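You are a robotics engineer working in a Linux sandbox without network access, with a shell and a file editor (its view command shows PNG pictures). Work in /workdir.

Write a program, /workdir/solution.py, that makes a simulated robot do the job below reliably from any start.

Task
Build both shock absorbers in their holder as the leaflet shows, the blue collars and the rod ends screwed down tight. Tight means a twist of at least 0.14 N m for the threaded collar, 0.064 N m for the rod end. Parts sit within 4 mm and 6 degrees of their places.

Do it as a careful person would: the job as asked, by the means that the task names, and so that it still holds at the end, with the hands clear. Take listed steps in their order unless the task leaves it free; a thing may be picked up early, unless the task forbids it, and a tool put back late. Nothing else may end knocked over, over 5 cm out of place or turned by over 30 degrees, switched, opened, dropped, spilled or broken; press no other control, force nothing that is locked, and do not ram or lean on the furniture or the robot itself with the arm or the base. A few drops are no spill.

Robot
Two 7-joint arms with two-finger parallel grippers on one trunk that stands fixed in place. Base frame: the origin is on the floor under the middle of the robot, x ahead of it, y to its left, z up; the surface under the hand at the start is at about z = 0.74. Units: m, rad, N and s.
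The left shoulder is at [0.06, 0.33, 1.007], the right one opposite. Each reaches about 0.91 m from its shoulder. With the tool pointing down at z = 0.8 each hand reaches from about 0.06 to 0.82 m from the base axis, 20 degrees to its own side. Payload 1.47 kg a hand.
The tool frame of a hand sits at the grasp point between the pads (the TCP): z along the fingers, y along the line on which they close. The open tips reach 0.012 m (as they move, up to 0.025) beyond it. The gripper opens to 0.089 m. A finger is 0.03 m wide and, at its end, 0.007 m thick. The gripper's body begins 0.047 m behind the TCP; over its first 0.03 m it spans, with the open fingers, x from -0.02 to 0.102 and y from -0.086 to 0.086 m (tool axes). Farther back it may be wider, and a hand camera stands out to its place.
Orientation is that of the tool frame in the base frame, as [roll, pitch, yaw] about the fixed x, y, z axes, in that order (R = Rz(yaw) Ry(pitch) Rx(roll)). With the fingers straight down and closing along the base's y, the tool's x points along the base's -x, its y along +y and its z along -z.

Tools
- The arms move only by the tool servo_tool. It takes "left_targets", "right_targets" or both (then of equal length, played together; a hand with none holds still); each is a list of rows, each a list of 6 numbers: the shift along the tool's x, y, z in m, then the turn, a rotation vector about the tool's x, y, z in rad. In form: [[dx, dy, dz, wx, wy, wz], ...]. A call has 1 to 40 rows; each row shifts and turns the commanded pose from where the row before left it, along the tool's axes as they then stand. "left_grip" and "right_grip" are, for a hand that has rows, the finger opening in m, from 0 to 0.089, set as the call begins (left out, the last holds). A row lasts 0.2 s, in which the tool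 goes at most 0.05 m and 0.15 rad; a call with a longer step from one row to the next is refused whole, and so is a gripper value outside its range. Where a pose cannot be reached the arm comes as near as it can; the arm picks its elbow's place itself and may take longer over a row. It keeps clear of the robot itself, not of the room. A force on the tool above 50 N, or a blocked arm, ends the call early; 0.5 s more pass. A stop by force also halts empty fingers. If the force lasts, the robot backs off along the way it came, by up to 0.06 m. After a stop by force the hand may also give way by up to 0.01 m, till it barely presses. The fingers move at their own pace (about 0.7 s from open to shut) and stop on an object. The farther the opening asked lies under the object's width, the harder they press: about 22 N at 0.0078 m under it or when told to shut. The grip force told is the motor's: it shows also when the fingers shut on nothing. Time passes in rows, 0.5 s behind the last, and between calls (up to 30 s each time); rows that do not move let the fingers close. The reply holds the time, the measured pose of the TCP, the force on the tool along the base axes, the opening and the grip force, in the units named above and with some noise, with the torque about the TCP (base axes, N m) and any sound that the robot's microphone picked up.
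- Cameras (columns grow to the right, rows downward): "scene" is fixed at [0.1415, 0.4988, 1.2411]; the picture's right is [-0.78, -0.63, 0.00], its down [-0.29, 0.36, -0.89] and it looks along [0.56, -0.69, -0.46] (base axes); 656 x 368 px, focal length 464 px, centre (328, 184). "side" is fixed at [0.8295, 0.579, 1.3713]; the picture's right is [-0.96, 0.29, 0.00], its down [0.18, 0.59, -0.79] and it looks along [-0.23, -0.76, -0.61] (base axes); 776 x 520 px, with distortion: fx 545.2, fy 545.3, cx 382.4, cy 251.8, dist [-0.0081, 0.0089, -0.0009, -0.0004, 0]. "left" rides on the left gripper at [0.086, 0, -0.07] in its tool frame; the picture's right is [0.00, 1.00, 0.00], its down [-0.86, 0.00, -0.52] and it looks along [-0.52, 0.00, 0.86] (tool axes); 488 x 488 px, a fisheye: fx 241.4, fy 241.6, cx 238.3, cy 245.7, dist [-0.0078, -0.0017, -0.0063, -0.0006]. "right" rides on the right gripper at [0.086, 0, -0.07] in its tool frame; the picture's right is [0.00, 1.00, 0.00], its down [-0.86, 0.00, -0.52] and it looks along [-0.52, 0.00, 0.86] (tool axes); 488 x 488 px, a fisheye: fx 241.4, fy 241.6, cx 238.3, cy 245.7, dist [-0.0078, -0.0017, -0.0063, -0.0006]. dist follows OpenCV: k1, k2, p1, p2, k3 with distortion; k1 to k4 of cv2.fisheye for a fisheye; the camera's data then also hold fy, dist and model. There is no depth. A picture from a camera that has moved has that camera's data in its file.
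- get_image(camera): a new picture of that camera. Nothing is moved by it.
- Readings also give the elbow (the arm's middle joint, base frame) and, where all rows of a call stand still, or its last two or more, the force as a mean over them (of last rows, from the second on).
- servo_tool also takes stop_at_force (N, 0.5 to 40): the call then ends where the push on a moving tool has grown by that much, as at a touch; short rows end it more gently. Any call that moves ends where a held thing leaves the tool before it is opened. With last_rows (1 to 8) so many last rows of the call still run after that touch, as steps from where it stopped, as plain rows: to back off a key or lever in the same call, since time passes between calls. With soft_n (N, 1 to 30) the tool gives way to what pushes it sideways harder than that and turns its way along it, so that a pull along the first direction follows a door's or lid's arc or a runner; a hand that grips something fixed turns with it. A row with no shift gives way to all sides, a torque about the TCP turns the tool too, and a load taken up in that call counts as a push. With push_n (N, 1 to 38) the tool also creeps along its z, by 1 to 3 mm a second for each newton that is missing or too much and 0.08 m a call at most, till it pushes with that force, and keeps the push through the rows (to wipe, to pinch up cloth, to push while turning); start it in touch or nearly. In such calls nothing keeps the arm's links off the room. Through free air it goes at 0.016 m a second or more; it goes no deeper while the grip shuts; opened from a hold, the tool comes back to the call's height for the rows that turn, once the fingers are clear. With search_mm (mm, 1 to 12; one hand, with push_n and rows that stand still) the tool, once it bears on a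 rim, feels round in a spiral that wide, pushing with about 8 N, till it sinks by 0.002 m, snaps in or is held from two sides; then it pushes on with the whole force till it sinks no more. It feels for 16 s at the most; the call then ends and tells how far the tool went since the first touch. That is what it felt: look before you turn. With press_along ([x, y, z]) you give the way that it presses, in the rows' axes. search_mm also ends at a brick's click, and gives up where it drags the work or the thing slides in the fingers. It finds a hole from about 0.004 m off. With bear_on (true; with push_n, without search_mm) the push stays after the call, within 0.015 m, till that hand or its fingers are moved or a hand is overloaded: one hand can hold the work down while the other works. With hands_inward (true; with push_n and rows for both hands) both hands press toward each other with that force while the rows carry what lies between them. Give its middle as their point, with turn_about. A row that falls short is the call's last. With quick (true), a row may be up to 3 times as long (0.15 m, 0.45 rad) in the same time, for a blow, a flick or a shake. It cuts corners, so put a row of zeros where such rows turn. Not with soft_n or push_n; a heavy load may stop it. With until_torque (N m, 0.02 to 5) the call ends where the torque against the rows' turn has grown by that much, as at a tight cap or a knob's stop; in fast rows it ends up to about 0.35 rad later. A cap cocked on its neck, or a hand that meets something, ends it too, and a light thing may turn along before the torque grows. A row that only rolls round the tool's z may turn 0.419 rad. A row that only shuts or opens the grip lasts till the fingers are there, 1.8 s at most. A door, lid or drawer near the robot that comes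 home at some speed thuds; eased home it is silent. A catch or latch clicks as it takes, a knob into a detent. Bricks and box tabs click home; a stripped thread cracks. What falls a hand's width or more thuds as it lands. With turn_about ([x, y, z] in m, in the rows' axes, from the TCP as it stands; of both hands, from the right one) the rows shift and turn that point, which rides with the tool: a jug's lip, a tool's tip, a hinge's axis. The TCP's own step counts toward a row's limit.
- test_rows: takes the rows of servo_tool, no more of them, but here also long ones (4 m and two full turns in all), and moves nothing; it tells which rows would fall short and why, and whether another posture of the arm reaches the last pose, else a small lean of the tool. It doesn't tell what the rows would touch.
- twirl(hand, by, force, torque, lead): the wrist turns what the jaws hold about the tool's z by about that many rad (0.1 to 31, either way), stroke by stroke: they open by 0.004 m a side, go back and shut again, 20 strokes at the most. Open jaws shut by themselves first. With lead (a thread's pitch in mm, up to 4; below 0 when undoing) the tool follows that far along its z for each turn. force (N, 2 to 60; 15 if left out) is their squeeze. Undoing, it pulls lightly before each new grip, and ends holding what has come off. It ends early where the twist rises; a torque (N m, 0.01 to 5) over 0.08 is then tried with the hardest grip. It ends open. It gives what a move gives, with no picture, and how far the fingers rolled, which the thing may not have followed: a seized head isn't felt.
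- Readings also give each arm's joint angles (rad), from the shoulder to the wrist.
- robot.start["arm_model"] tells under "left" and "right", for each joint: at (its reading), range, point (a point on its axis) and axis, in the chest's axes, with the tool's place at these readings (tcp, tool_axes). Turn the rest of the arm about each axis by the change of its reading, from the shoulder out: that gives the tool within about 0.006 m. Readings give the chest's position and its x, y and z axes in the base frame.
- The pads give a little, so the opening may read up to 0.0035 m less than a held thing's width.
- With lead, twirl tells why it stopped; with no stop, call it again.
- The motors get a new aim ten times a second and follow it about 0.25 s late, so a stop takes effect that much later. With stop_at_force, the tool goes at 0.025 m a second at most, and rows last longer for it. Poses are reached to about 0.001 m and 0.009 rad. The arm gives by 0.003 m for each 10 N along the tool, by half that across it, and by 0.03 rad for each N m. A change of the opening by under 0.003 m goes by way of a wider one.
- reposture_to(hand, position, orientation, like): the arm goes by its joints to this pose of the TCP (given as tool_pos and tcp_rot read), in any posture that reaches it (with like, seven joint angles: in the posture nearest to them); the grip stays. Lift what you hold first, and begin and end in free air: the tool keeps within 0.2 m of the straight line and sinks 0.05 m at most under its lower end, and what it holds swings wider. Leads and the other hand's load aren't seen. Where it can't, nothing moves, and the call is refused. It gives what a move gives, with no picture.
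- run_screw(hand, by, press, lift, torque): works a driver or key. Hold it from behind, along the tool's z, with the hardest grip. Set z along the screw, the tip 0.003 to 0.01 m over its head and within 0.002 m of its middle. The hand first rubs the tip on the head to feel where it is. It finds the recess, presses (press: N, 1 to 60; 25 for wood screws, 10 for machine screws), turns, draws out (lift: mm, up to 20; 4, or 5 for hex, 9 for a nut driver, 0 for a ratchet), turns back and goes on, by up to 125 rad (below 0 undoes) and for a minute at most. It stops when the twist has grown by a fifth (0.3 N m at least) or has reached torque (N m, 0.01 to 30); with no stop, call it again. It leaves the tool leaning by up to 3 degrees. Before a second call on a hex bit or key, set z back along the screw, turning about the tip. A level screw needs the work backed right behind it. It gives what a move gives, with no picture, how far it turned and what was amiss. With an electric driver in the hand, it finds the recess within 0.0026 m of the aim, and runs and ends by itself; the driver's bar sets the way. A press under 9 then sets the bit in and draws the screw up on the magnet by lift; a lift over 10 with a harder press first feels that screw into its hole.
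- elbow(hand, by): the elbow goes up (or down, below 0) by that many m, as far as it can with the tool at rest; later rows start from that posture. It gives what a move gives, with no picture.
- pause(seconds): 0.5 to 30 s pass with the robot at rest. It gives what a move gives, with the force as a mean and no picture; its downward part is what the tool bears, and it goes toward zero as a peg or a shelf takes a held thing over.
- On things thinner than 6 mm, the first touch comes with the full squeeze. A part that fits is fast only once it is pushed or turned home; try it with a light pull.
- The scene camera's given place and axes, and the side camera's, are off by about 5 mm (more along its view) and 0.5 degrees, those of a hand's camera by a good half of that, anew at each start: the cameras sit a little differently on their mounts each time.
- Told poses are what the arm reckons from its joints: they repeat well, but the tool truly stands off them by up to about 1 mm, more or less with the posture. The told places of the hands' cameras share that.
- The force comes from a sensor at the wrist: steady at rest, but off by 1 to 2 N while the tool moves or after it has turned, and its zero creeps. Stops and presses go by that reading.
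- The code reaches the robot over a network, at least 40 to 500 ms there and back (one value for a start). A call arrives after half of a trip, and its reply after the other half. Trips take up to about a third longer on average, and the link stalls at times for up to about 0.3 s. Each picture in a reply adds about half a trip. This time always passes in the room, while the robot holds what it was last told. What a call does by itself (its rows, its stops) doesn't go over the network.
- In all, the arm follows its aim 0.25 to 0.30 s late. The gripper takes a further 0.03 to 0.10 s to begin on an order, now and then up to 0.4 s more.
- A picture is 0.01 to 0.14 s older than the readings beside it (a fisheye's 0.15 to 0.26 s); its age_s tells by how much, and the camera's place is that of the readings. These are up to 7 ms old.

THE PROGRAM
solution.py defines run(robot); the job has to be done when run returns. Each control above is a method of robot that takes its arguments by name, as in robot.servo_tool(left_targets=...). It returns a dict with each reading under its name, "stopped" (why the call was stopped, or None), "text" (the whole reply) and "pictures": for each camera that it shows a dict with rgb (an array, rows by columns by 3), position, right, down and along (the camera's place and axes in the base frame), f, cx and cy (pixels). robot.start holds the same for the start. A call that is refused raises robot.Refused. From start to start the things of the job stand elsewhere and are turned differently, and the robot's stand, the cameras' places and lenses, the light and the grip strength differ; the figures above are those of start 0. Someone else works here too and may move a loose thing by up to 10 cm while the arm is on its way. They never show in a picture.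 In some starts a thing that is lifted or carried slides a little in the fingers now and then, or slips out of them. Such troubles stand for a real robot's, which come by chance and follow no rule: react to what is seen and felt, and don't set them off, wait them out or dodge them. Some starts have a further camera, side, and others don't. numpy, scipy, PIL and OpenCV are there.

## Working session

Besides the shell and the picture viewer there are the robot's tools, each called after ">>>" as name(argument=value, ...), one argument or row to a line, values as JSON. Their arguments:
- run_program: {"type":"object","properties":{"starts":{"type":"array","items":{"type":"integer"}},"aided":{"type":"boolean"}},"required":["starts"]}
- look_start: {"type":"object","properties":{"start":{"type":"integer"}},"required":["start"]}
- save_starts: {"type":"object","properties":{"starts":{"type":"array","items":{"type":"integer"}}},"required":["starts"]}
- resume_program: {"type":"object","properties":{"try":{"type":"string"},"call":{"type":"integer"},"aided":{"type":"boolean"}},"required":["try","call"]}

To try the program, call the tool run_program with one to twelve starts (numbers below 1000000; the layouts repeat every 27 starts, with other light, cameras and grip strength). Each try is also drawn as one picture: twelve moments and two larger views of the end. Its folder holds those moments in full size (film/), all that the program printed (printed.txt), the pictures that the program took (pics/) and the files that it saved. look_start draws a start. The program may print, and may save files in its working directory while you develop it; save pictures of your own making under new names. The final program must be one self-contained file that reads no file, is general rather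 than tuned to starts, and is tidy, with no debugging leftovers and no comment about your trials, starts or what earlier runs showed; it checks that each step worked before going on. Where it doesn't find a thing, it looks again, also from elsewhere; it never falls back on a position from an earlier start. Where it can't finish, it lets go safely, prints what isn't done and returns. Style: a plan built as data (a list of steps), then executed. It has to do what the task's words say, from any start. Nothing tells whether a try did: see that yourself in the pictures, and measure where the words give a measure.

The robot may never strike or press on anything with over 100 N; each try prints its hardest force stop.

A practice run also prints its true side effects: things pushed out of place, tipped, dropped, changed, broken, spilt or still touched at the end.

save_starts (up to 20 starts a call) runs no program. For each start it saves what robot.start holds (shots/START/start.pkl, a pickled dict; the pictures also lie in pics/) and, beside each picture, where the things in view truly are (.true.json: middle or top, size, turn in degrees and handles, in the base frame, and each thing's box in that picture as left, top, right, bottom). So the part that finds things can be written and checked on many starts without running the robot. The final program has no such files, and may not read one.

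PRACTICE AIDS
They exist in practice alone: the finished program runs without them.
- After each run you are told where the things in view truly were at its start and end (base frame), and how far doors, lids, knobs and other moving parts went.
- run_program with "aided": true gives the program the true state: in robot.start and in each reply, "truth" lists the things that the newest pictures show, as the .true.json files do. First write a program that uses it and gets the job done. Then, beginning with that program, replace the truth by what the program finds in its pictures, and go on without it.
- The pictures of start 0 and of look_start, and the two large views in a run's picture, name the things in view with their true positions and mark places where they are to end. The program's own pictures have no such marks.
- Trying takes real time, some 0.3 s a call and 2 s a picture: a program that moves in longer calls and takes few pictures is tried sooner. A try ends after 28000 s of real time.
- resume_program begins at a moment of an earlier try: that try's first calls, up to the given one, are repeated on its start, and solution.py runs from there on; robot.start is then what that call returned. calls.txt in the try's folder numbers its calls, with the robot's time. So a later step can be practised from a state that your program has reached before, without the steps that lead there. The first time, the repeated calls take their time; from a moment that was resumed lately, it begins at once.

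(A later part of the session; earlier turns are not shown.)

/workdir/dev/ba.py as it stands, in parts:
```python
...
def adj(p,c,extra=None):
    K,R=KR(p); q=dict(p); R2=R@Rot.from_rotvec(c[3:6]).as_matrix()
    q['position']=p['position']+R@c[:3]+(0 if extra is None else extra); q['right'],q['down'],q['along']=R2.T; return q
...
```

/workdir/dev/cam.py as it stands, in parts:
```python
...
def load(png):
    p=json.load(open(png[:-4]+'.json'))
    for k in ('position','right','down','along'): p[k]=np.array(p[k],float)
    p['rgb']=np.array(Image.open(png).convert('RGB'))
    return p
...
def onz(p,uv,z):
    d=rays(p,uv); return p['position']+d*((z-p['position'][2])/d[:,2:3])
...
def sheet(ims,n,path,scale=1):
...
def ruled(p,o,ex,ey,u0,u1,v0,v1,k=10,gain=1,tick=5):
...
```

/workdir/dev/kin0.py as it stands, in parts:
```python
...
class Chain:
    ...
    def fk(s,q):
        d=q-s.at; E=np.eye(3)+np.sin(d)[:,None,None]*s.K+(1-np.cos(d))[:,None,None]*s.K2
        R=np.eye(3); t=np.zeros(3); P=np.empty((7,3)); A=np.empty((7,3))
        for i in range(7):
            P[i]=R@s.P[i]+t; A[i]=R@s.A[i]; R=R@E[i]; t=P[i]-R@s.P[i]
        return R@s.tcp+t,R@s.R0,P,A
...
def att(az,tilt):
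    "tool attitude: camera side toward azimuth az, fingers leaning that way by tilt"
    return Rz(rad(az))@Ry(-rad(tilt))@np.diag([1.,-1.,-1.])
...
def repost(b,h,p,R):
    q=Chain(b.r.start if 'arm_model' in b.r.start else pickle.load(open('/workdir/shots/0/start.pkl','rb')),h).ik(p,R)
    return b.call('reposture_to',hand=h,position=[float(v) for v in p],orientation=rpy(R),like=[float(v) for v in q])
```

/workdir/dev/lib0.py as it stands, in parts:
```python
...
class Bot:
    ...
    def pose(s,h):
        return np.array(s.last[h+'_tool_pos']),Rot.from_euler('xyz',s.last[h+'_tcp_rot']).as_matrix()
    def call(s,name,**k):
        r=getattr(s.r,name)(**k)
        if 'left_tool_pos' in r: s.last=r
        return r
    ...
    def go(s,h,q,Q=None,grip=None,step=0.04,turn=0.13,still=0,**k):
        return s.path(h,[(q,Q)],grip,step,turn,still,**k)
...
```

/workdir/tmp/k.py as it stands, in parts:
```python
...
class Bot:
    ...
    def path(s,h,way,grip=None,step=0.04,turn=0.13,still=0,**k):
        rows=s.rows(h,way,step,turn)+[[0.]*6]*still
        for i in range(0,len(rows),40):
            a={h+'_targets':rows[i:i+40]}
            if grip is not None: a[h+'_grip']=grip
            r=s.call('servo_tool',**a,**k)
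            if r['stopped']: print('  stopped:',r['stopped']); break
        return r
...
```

View /workdir/tmp/a.png

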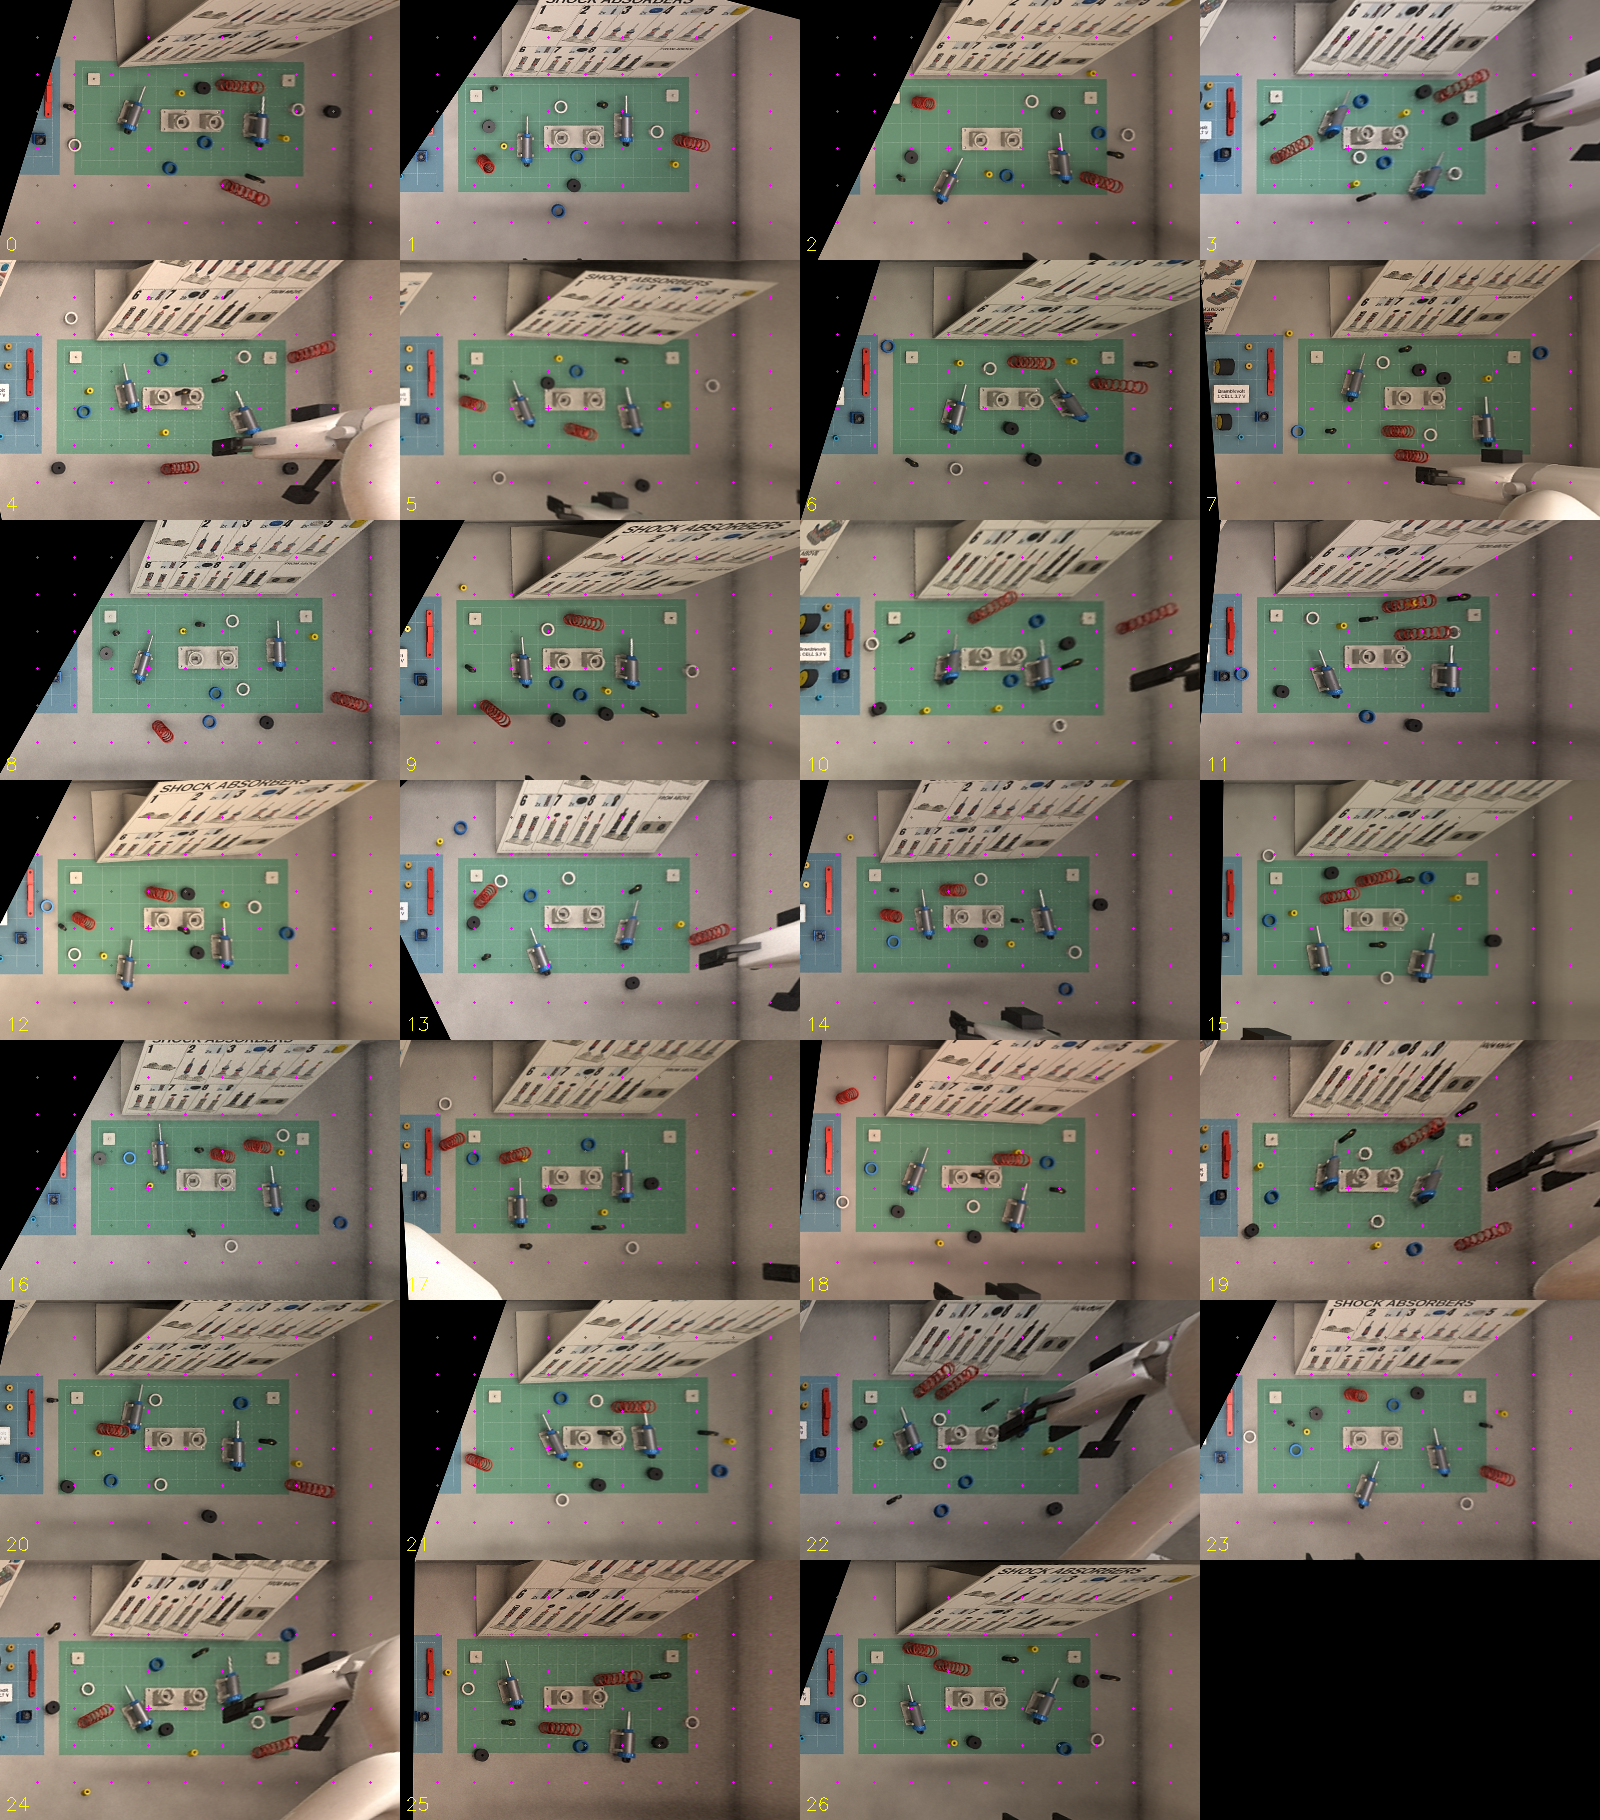

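```bash
cd /workdir; cat > dev/e3.py <<'E'
def run(robot):
    import sys,time
    sys.stdout=open('out.txt','w',buffering=1); t0=time.time()
    b=Bot(robot); log=[]; h='right'
    def err(p,R,tag):
        q,Q=b.pose(h); print(tag,b.last['clock'],round(time.time()-t0,1),((q-p)*1000).round(1),(Rot.from_matrix(Q@R.T).as_rotvec()*1000).round(0),b.last[h+'_wrist_force'])
    repost(b,'left',[0.38,0.30,1.0],att(0,20))
    repost(b,'right',[0.55,-0.2,0.95],att(0,40))
    for p,R in ((np.array([0.63,-0.1,0.9]),att(20,40)),(np.array([0.63,-0.03,0.92]),att(-10,40)),(np.array([0.63,-0.1,0.92]),att(0,0))):
        b.go(h,p,R); err(p,R,'go')
        b.call('pause',seconds=0.5); err(p,R,'pause')
        b.call('servo_tool',right_targets=[[0.]*6]); err(p,R,'zero')
        for i in range(3): b.go(h,p,R); err(p,R,'corr')
        for i in range(3):
            b.call('servo_tool',right_targets=[[0.,0.0003,0,0,0,0]]); err(p,R,'y+.3')
        for i in range(2):
            b.call('servo_tool',right_targets=[[*map(float,R.T@[0,0,-0.003]),0,0,0]]*5); err(p,R,'down15')
    p=np.array([0.40,-0.38,0.80]); R=att(0,0)
    b.go(h,p+[0,0,.1],R,grip=0.033); b.go(h,p-[0,0,.025],R)
    r=b.go(h,p-[0,0,0.05],R,step=0.001,stop_at_force=2); err(p,R,'touch'); print(r['text'][-400:])
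    b.call('pause',seconds=0.5); err(p,R,'pause')
    for i in range(2): b.call('servo_tool',right_targets=[[0.,0,0.001,0,0,0]]); err(p,R,'z+1')
    R=att(0,40); b.go(h,p,None); b.go(h,p,R);  b.go(h,p-[0,0,.02],R); err(p,R,'free')
    r=b.go(h,p-[0,0,0.05],R,step=0.003,stop_at_force=2); err(p,R,'touch')
    b.call('pause',seconds=0.5); err(p,R,'pause')
    b.go(h,p,R); err(p,R,'free')
E
cat dev/lib0.py dev/kin0.py dev/e3.py > solution.py
```

```text
(no output)
```

>>> run_program(
  starts=[0,1],
)

```text
start 0: the program ran to its end; ended at 76 s after 47 calls; force stops 0; side effects: none; picture: runs/006_start0/film.png
truly, at the start (base frame, m): shock body middle [0.711, 0.054, 0.762], turned -110.0 degrees; preload spacer middle [0.613, 0.204, 0.744], turned 114.0 degrees; bump stop middle [0.754, -0.077, 0.746], turned -107.0 degrees; coil spring middle [0.776, -0.194, 0.777], turned 152.0 degrees; spring cup middle [0.768, -0.136, 0.746], turned -163.0 degrees; shock body middle [0.683, -0.274, 0.762], turned -94.0 degrees; preload spacer middle [0.712, -0.393, 0.744], turned 88.0 degrees; bump stop middle [0.636, -0.356, 0.746], turned 178.0 degrees; coil spring middle [0.507, -0.209, 0.777], turned 133.0 degrees; spring cup middle [0.708, -0.482, 0.746], turned 76.0 degrees; threaded collar middle [0.552, -0.054, 0.744], turned -106.0 degrees; rod end middle [0.717, 0.226, 0.756], turned -29.0 degrees; threaded collar middle [0.622, -0.147, 0.744], turned 53.0 degrees; rod end middle [0.532, -0.267, 0.756], turned 53.0 degrees; shock rest middle [0.669, -0.273, 0.752], turned -94.0 degrees; shock rest middle [0.698, 0.059, 0.752], turned -110.0 degrees
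truly, at the end (base frame, m): shock body middle [0.711, 0.054, 0.762], turned -110.0 degrees; preload spacer middle [0.613, 0.204, 0.744], turned 114.0 degrees; bump stop middle [0.754, -0.077, 0.746], turned -107.0 degrees; coil spring middle [0.776, -0.194, 0.777], turned 152.0 degrees; spring cup middle [0.768, -0.136, 0.746], turned -163.0 degrees; shock body middle [0.683, -0.274, 0.762], turned -94.0 degrees; preload spacer middle [0.712, -0.393, 0.744], turned 88.0 degrees; bump stop middle [0.636, -0.356, 0.746], turned 178.0 degrees; coil spring middle [0.507, -0.209, 0.777], turned 133.0 degrees; spring cup middle [0.708, -0.482, 0.746], turned 76.0 degrees; threaded collar middle [0.552, -0.054, 0.744], turned -106.0 degrees; rod end middle [0.717, 0.226, 0.756], turned -29.0 degrees; threaded collar middle [0.622, -0.147, 0.744], turned 53.0 degrees; rod end middle [0.532, -0.267, 0.756], turned 53.0 degrees; shock rest middle [0.669, -0.273, 0.752], turned -94.0 degrees; post collar middle [0.575, 0.355, 0.744], turned -90.0 degrees

start 1: the program ran to its end; ended at 70 s after 47 calls; force stops 0; side effects: none; picture: runs/006_start1/film.png
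truly, at the start (base frame, m): shock body middle [0.621, 0.073, 0.762], turned -91.0 degrees; preload spacer middle [0.71, -0.023, 0.744], turned 129.0 degrees; bump stop middle [0.606, 0.13, 0.746], turned 43.0 degrees; coil spring middle [0.567, 0.186, 0.777], turned 68.0 degrees; spring cup middle [0.658, 0.17, 0.746], turned -169.0 degrees; shock body middle [0.674, -0.186, 0.762], turned -90.0 degrees; preload spacer middle [0.644, -0.278, 0.744], turned 32.0 degrees; bump stop middle [0.557, -0.324, 0.746], turned 161.0 degrees; coil spring middle [0.62, -0.34, 0.777], turned 168.0 degrees; spring cup middle [0.501, -0.056, 0.746], turned -41.0 degrees; threaded collar middle [0.431, -0.017, 0.744], turned -178.0 degrees; rod end middle [0.759, 0.158, 0.756], turned -66.0 degrees; threaded collar middle [0.577, -0.068, 0.744], turned -114.0 degrees; rod end middle [0.716, -0.129, 0.756], turned 146.0 degrees; shock rest middle [0.607, 0.073, 0.752], turned -91.0 degrees; shock rest middle [0.66, -0.186, 0.752], turned -90.0 degrees
truly, at the end (base frame, m): shock body middle [0.621, 0.073, 0.762], turned -91.0 degrees; preload spacer middle [0.71, -0.023, 0.744], turned 129.0 degrees; bump stop middle [0.606, 0.13, 0.746], turned 43.0 degrees; coil spring middle [0.567, 0.186, 0.777], turned 68.0 degrees; spring cup middle [0.658, 0.17, 0.746], turned -169.0 degrees; shock body middle [0.674, -0.186, 0.762], turned -90.0 degrees; preload spacer middle [0.644, -0.278, 0.744], turned 32.0 degrees; bump stop middle [0.557, -0.324, 0.746], turned 161.0 degrees; coil spring middle [0.62, -0.34, 0.777], turned 168.0 degrees; spring cup middle [0.501, -0.056, 0.746], turned -41.0 degrees; threaded collar middle [0.431, -0.017, 0.744], turned -178.0 degrees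; rod end middle [0.759, 0.158, 0.756], turned -66.0 degrees; threaded collar middle [0.577, -0.068, 0.744], turned -114.0 degrees; rod end middle [0.716, -0.129, 0.756], turned 146.0 degrees; post collar middle [0.525, 0.405, 0.744], turned -90.0 degrees; shock rest middle [0.66, -0.186, 0.752], turned -90.0 degrees
```

```bash
cd /workdir; ls -la --time-style=full-iso runs/00[67]*/{out.txt,solution.py}; cat runs/006*/out.txt; tail -8 runs/007*/out.txt
```

```text
-rw-r--r-- 1 agent agent 3498 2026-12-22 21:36:26.258009652 +0000 runs/006_start0/out.txt
-rw-r--r-- 1 agent agent 5789 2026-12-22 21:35:14.130916855 +0000 runs/006_start0/solution.py
-rw-r--r-- 1 agent agent 3765 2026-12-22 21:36:18.768464842 +0000 runs/006_start1/out.txt
-rw-r--r-- 1 agent agent 5789 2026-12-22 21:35:12.495111617 +0000 runs/006_start1/solution.py
go 8.6 8.8 [-0.4 -0.1 -0.5] [-2.  7.  2.] [0.3, -1.9, -2.9]
pause 10.0 9.8 [-1.4  0.1 -0.1] [-1.  3. -0.] [0.3, -2.0, -2.9]
zero 11.1 10.7 [-1.4  0.1 -0.2] [-1.  3. -0.] [0.5, -2.0, -2.9]
corr 12.2 11.4 [ 0.7  0.2 -0.2] [-1.  3. -0.] [0.3, -2.0, -2.8]
corr 13.3 12.9 [ 0.1 -0.3  0.4] [ 4. -4.  9.] [0.6, -1.9, -2.8]
corr 14.4 13.9 [ 0.  -0.1 -0.5] [-1.  3. -0.] [0.4, -1.9, -2.7]
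y+.3 15.5 14.8 [ 0.  -0.3 -0.4] [-1.  3. -0.] [0.5, -2.0, -2.7]
y+.3 16.6 15.8 [ 0.  -0.3 -0.5] [-1.  3. -0.] [0.5, -2.0, -2.7]
y+.3 17.7 16.8 [ 0.8 -1.  -0.2] [-1.  3. -0.] [0.5, -1.8, -2.8]
down15 19.6 19.2 [  0.1  -1.  -15.2] [-1.  3. -0.] [0.5, -1.7, -2.9]
down15 21.5 21.0 [  0.5  -0.8 -30. ] [-1.  3. -0.] [0.3, -1.9, -3.0]
go 23.4 23.0 [ 1.1 -1.   0.1] [ 1. -4. -2.] [0.9, -2.0, -2.9]
pause 24.7 24.3 [ 0.4 -0.2 -0.2] [ 1. -2. -2.] [0.5, -1.8, -3.0]
zero 25.8 25.3 [ 0.4 -0.2 -0.2] [ 1. -2. -2.] [0.5, -1.8, -3.0]
corr 26.9 26.4 [ 0.4 -0.2 -0.2] [ 1. -2. -2.] [0.5, -1.9, -3.0]
corr 28.1 27.3 [-0.3  0.6 -0.2] [ 1. -2. -2.] [0.7, -1.8, -3.0]
corr 29.1 28.1 [-0.9  0.   0.2] [-4.  4.  6.] [0.7, -1.7, -2.9]
y+.3 30.2 29.2 [ 0.  -0.8  0.1] [-4.  4.  6.] [0.6, -2.0, -2.8]
y+.3 31.3 30.0 [-0.1 -0.7  0. ] [-4.  4.  6.] [0.6, -1.8, -2.9]
y+.3 32.5 30.9 [-0.1 -0.7  0.1] [-4.  4.  6.] [0.6, -1.7, -3.0]
down15 34.3 32.8 [ -0.3  -1.2 -14.7] [-4.  4.  6.] [0.5, -1.8, -3.0]
down15 36.2 35.3 [ -0.3  -1.1 -29.3] [-4.  4.  6.] [0.6, -1.7, -2.7]
go 38.5 37.5 [-0.8  0.6  0.3] [ 4.  2. -4.] [0.5, -2.3, -2.8]
pause 39.8 38.8 [-0.8  0.4  0.1] [ 2.  2. -5.] [0.5, -2.2, -2.9]
zero 40.9 40.0 [-0.8  0.4  0.1] [ 2.  2. -5.] [0.6, -2.2, -2.9]
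corr 42.0 41.3 [ 0.  -0.5  0.1] [2. 2. 4.] [0.5, -2.2, -3.0]
corr 43.1 42.4 [0.7 0.1 0. ] [2. 2. 4.] [0.7, -2.4, -2.9]
corr 44.2 43.6 [ 0.2 -0.5 -0.2] [-5. -3. -5.] [0.6, -2.4, -2.8]
y+.3 45.3 44.7 [ 0.1 -0.4 -0.2] [-5. -3. -5.] [0.5, -2.4, -2.9]
y+.3 46.4 45.8 [ 0.1 -0.4 -0.2] [-5. -3. -5.] [0.6, -2.3, -3.1]
y+.3 47.5 46.6 [ 0.1 -0.4 -0.2] [-5. -3. -5.] [0.7, -2.3, -3.0]
down15 49.5 48.2 [  0.   -1.1 -15.9] [-5. -3. -5.] [0.8, -2.4, -3.1]
down15 51.4 49.7 [  0.   -1.1 -30.6] [-5. -3. -5.] [0.7, -2.4, -2.8]
  stopped: stopped in row 13 (right hand): the force on the tool changed by as much as was asked; the commanded pose now lies on the row's line, as far along as the tool got
touch 60.1 57.7 [ -0.1  -0.1 -35.3] [2. 4. 5.] [0.0, 0.0, 0.1]
, 2.704, 0.012, 0.401, -0.161]
right_elbow: [0.1238, -0.338, 1.2981]
right joints allow a turn about the tool's z of: [3.142, -2.793]
chest position: [0.0001, 0.0001, 1.007]
chest axes: [[1.0, 0.0, 0.0], [0.0, 1.0, 0.0], [0.0, 0.0, 1.0]]
stopped in row 13 (right hand): the force on the tool changed by as much as was asked; the commanded pose now lies on the row's line, as far along as the tool got
pause 61.5 58.9 [ -0.1  -0.1 -35.2] [2. 4. 5.] [-0.1, 0.0, 0.0]
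z+1 62.6 59.8 [  0.1  -0.1 -35.4] [-1.  2.  3.] [-0.7, 0.2, 2.5]
z+1 63.7 60.9 [  0.   -0.1 -35.4] [-1.  2.  3.] [-1.8, 0.3, 5.6]
  stopped: stopped in row 1 (right hand): the arm was blocked (forearm on something outside); the commanded pose is now the measured one
free 70.8 66.5 [-2.3 -4.4 -4.1] [-20.  -0.   9.] [-0.1, 0.5, 0.1]
  stopped: stopped in row 3 (right hand): the arm was blocked (forearm on something outside); the commanded pose is now the measured one
touch 72.2 68.3 [-2.1 -6.3 -6.1] [-33.  -1.  11.] [1.5, -1.1, -0.9]
pause 73.6 69.8 [-1.  -7.4 -5.5] [-33.  -3.  10.] [-0.2, 0.1, 0.0]
free 75.5 71.6 [-1.6 -1.1 -0.7] [ 1.  1. -1.] [-0.1, 0.1, -0.1]
go 10.9 11.3 [ 0.6 -0.1  0.4] [ 4. -3.  2.] [-2.2, 1.2, -0.4]
pause 12.1 12.4 [ 0.9 -0.2  0.9] [ 4. -4.  1.] [-1.5, 0.8, -0.5]
zero 13.1 13.7 [ 0.9 -0.2  0.8] [ 4. -4.  1.] [-1.5, 1.0, -0.7]
corr 14.1 14.6 [-0.6  0.3 -0.1] [2. 4. 2.] [-1.8, 0.9, -0.4]
corr 15.0 15.4 [-0.3  0.  -0.2] [2. 4. 2.] [-2.1, 0.9, -0.6]
corr 15.9 16.4 [ 0.8 -0.2 -0.2] [-3. -7. -6.] [-2.1, 1.1, -0.1]
y+.3 16.9 17.5 [ 0.8 -0.3 -0.1] [-3. -7. -6.] [-2.3, 0.7, -0.3]
y+.3 17.8 18.4 [ 0.8 -0.3 -0.1] [-3. -7. -6.] [-2.1, 0.4, -0.5]
y+.3 18.8 19.4 [ 0.8 -0.3 -0.1] [-3. -7. -6.] [-2.5, 0.6, -0.2]
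down15 20.5 21.1 [  0.6  -0.7 -14.5] [-3. -7. -7.] [-2.0, 0.5, 0.0]
down15 22.3 23.1 [  1.   -1.3 -29.7] [-4. -8. -8.] [-1.7, 0.7, -0.4]
go 24.0 24.3 [ 0.1 -0.1 -0.3] [-3.  8.  7.] [-2.0, 0.2, 0.0]
pause 25.2 25.1 [ 0.1  0.1 -0.2] [-3.  6.  7.] [-1.8, 0.2, -0.6]
zero 26.1 25.8 [ 0.1  0.1 -0.2] [-3.  6.  7.] [-2.0, 0.2, -0.5]
corr 27.1 26.9 [ 0.   0.1 -0.2] [-1. -2. -4.] [-1.6, 0.5, -0.3]
corr 28.0 27.8 [ 0.   0.1 -0.2] [-1. -2. -4.] [-1.7, 0.6, -0.2]
corr 29.0 28.7 [0.1 0.4 1.2] [9. 3. 7.] [-1.4, 0.5, -0.3]
y+.3 30.0 29.6 [0.1 0.1 0.9] [9. 3. 7.] [-1.8, 0.6, -0.2]
y+.3 30.9 30.5 [ 0.5 -0.7  1. ] [9. 3. 7.] [-2.4, 0.4, -0.4]
y+.3 31.9 31.4 [ 0.4 -0.7  1.1] [9. 3. 7.] [-2.4, 0.5, -0.5]
down15 33.6 33.2 [  0.1  -1.5 -14.5] [9. 3. 7.] [-2.1, 0.4, -0.6]
down15 35.4 35.3 [ -0.1  -1.2 -28.9] [9. 3. 7.] [-2.0, 0.5, -0.3]
go 37.5 37.3 [-0.6  0.4  0. ] [-2.  0.  0.] [-1.7, 0.0, 0.3]
pause 38.7 38.5 [-0.6  0.2 -0.3] [-2.  0. -2.] [-1.4, 0.1, 0.0]
zero 39.7 39.4 [-0.6  0.2 -0.3] [-2.  0. -2.] [-1.4, 0.0, -0.1]
corr 40.6 40.2 [ 0.7 -0.3 -0.2] [-2.  0. -2.] [-1.8, 0.1, -0.3]
corr 41.6 41.2 [-0.6  0.8 -0.1] [-2.  0. -2.] [-1.5, 0.3, 0.3]
corr 42.5 42.0 [-0.4 -0.5 -0.1] [-2.  0. -2.] [-1.6, 0.2, -0.4]
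y+.3 43.5 42.7 [-0.4 -0.4 -0.2] [-2.  0. -2.] [-1.5, 0.2, -0.3]
y+.3 44.4 43.9 [ 0.3 -1.2 -0.1] [-2.  0. -2.] [-2.1, 0.4, 0.0]
y+.3 45.4 44.9 [ 0.3 -1.1 -0.1] [-2.  0. -2.] [-2.1, 0.2, 0.2]
down15 47.1 46.5 [  0.1  -1.3 -15.4] [-2.  0. -2.] [-1.4, -0.3, 0.2]
down15 48.9 47.9 [  0.1  -0.8 -29.7] [-4.  0. -2.] [-1.8, -0.5, -0.3]
  stopped: stopped in row 12 (right hand): the force on the tool changed by as much as was asked; the commanded pose now lies on the row's line, as far along as the tool got
touch 56.6 53.8 [  0.5  -0.9 -35.3] [-4.  2.  0.] [-0.1, -0.3, 0.3]
0.066, 2.704, 0.0, 0.398, -0.147]
right_elbow: [0.1239, -0.3391, 1.298]
right joints allow a turn about the tool's z of: [3.142, -2.793]
chest position: [0.0, 0.0001, 1.007]
chest axes: [[1.0, 0.0, 0.0], [0.0, 1.0, 0.0], [0.0, 0.0, 1.0]]
stopped in row 12 (right hand): the force on the tool changed by as much as was asked; the commanded pose now lies on the row's line, as far along as the tool got
pause 57.8 54.9 [  0.6  -0.9 -35.3] [-4.  2.  0.] [0.0, -0.4, 0.2]
z+1 58.7 55.7 [  0.7  -0.4 -35.4] [-4.  0.  0.] [0.3, -1.1, 2.4]
z+1 59.7 56.6 [  0.5  -0.2 -35.2] [-2.  0.  0.] [0.6, 0.2, 5.0]
  stopped: stopped in row 6 (right hand): the arm was blocked (forearm on something outside); the commanded pose is now the measured one
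  stopped: stopped in row 2 (right hand): the arm was blocked (forearm on something outside); the commanded pose is now the measured one
free 64.6 61.5 [ 0.4  4.5 -5.8] [-15. 188.  -5.] [-0.4, 0.1, -0.8]
  stopped: stopped in row 4 (right hand): the arm was blocked (forearm on something outside); the commanded pose is now the measured one
touch 66.7 63.2 [  0.   11.1 -11.3] [-27. 166.  -4.] [-0.1, 0.0, -0.2]
pause 68.0 64.0 [ -0.1  11.1 -11.4] [-25. 166.  -3.] [-0.2, -0.4, -0.1]
  stopped: stopped in row 2 (right hand): the arm was blocked (forearm on something outside); the commanded pose is now the measured one
free 69.9 65.5 [ 0.8 20.4 -7.3] [-25. 131.   0.] [0.0, 0.1, 0.3]tail: cannot open 'runs/007*/out.txt' for reading: No such file or directory
```

```bash
cd /workdir; ls runs/006_start1/film; python3 -c "
import sys,glob; sys.path.insert(0,'dev')
from cam import *
sheet([Image.open(f).convert('RGB') for s in (0,1) for f in sorted(glob.glob(f'runs/006_start{s}/film/*'))[-3::2]],2,'tmp/a.png')"
```

```text
00_0s.png
01_9s.png
02_15s.png
03_21s.png
04_26s.png
05_32s.png
06_43s.png
07_49s.png
08_57s.png
09_63s.png
10_70s.png
11_70s.png
```

View /workdir/tmp/a.png

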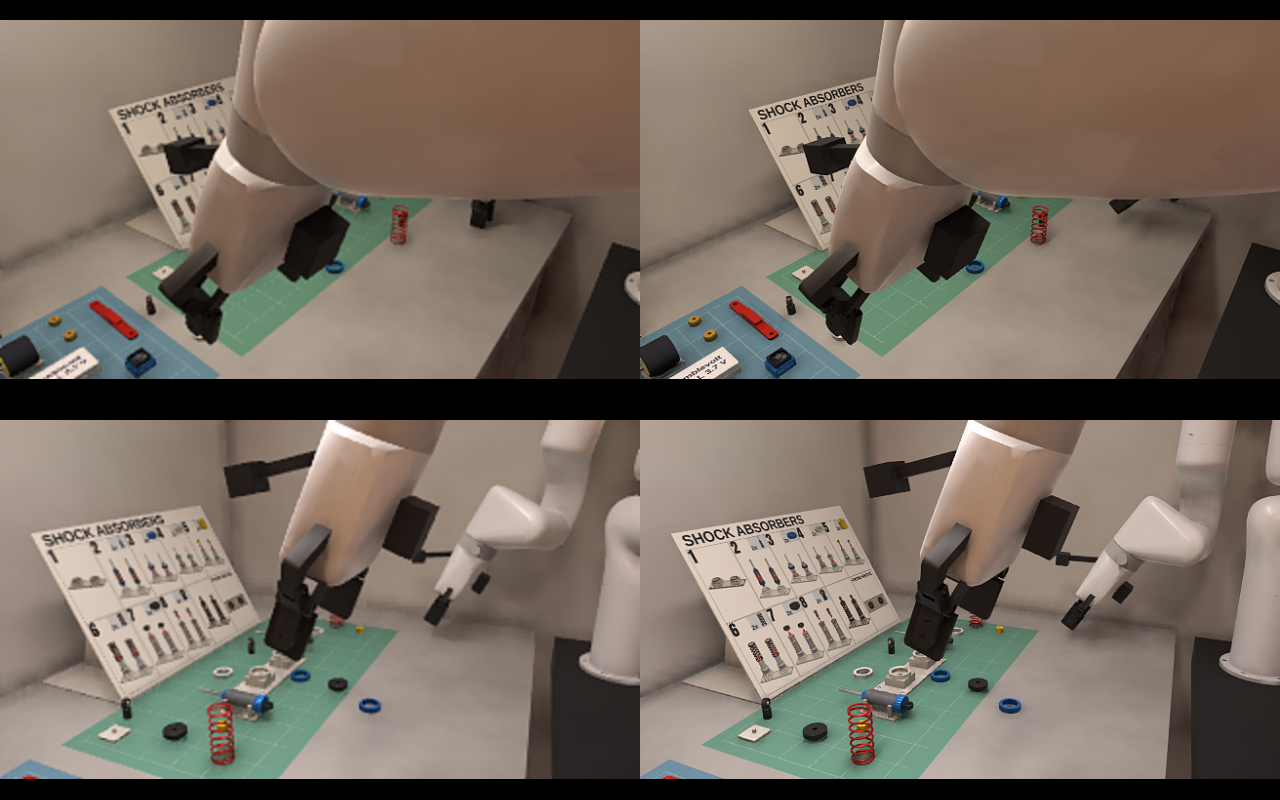

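```bash
cd /workdir
cat dev/lib0.py dev/kin0.py > tmp/k.py; cat >> tmp/k.py <<'E'
st=pickle.load(open('shots/0/start.pkl','rb')); c=Chain(st,'right')
L=pickle.load(open('runs/005_start0/log.pkl','rb'))
def track(q,p1,R1,n=30):
    p0,R0,_,_=c.fk(q); w=Rot.from_matrix(R0.T@R1).as_rotvec()
    for k in range(1,n+1):
        p=p0+(p1-p0)*k/n; R=R0@Rot.from_rotvec(w*k/n).as_matrix()
        for i in range(3):
            t,Q,P,A=c.fk(q); e=np.r_[p-t,0.3*Rot.from_matrix(R@Q.T).as_rotvec()]; J=np.r_[np.cross(A,t-P).T,0.3*A.T]
            q=q+J.T@np.linalg.solve(J@J.T+1e-4*np.eye(6),e)
    return q
for a,b in zip(L[4:17],L[5:18]):
    q0=np.array(a['rd']['right_joint angles']); q1=np.array(b['rd']['right_joint angles']); p,R,_,_=c.fk(q1)
    print(q1.round(2),np.abs(track(q0,p,R)-q1).max().round(2))
E
python3 tmp/k.py; python3 -c "
import sys,pickle; sys.path.insert(0,'dev')
from ba import *
L=pickle.load(open('runs/005_start0/log.pkl','rb')); x=np.load('tmp/cal0r.npy')
P=[adj(l['pic'],x) for l in L[:30]]
print(onz(P[18],[(352,40),(364,150),(355,240),(338,300)],.74))
ims=[ruled(P[12],[0.712,-0.393,0.7485],[1,0,0],[0,-1,0],-22,22,-22,22,gain=1.4),ruled(P[12],[0.636,-0.356,0.7525],[1,0,0],[0,-1,0],-22,22,-22,22,gain=1.4),ruled(P[15],[0.708,-0.482,0.7535],[1,0,0],[0,-1,0],-22,22,-22,22,gain=2),ruled(P[3],[0.552,-0.054,0.7495],[1,0,0],[0,-1,0],-22,22,-22,22)]
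def side(p,o,v0,v1):
    d=np.array(o)-p['position']; d[2]=0; d/=np.linalg.norm(d); return ruled(p,o,[d[1],-d[0],0],[0,0,-1],-22,22,v0,v1,gain=1.8)
ims+=[side(P[12],[0.532,-0.267,0.74],-40,4),side(P[18],[0.532,-0.267,0.74],-40,4),ruled(P[0],[0.532,-0.267,0.765],[1,0,0],[0,-1,0],-22,22,-22,22,gain=2),ruled(P[8],[0.776,-0.194,0.8145],[1,0,0],[0,-1,0],-22,22,-22,22)]
sheet(ims,4,'tmp/a.png')"
```

```text
[ 0.31  0.67  0.09  1.5  -0.06  0.98  0.41] 0.02
[ 0.87  0.66 -0.54  1.9  -0.57  0.03  1.11] 0.0
[-0.58  1.05  1.03  1.78 -0.8   0.32 -0.37] 0.02
[ 1.02  0.67 -0.73  1.92 -0.48  0.27  1.37] 0.08
[ 0.15  0.42  0.15  2.02 -0.48  0.02  0.39] 0.02
[-0.03  0.4   0.1   2.06 -0.35  0.18  0.39] 0.01
[ 0.07  0.51 -0.03  2.07 -0.42  0.04  0.48] 0.0
[ 0.06  0.68 -0.03  1.54  0.24  0.92  1.46] 0.02
[ 0.06  0.61 -0.04  1.51  0.23  1.02  1.48] 0.0
[-0.21  0.62  0.13  1.49 -0.09  1.03 -0.06] 0.01
[-0.15  0.75 -0.06  1.45  0.35  1.02  1.19] 0.01
[ 0.02  0.63 -0.18  1.48  0.13  1.04  1.38] 0.0
[-0.14 -0.05 -0.07  2.42  0.04  0.6  -0.25] 0.0
[[ 0.7108767  -0.53843699  0.74      ]
 [ 0.58768505 -0.54650376  0.74      ]
 [ 0.49274591 -0.54664399  0.74      ]
 [ 0.41713546 -0.53995753  0.74      ]]
```

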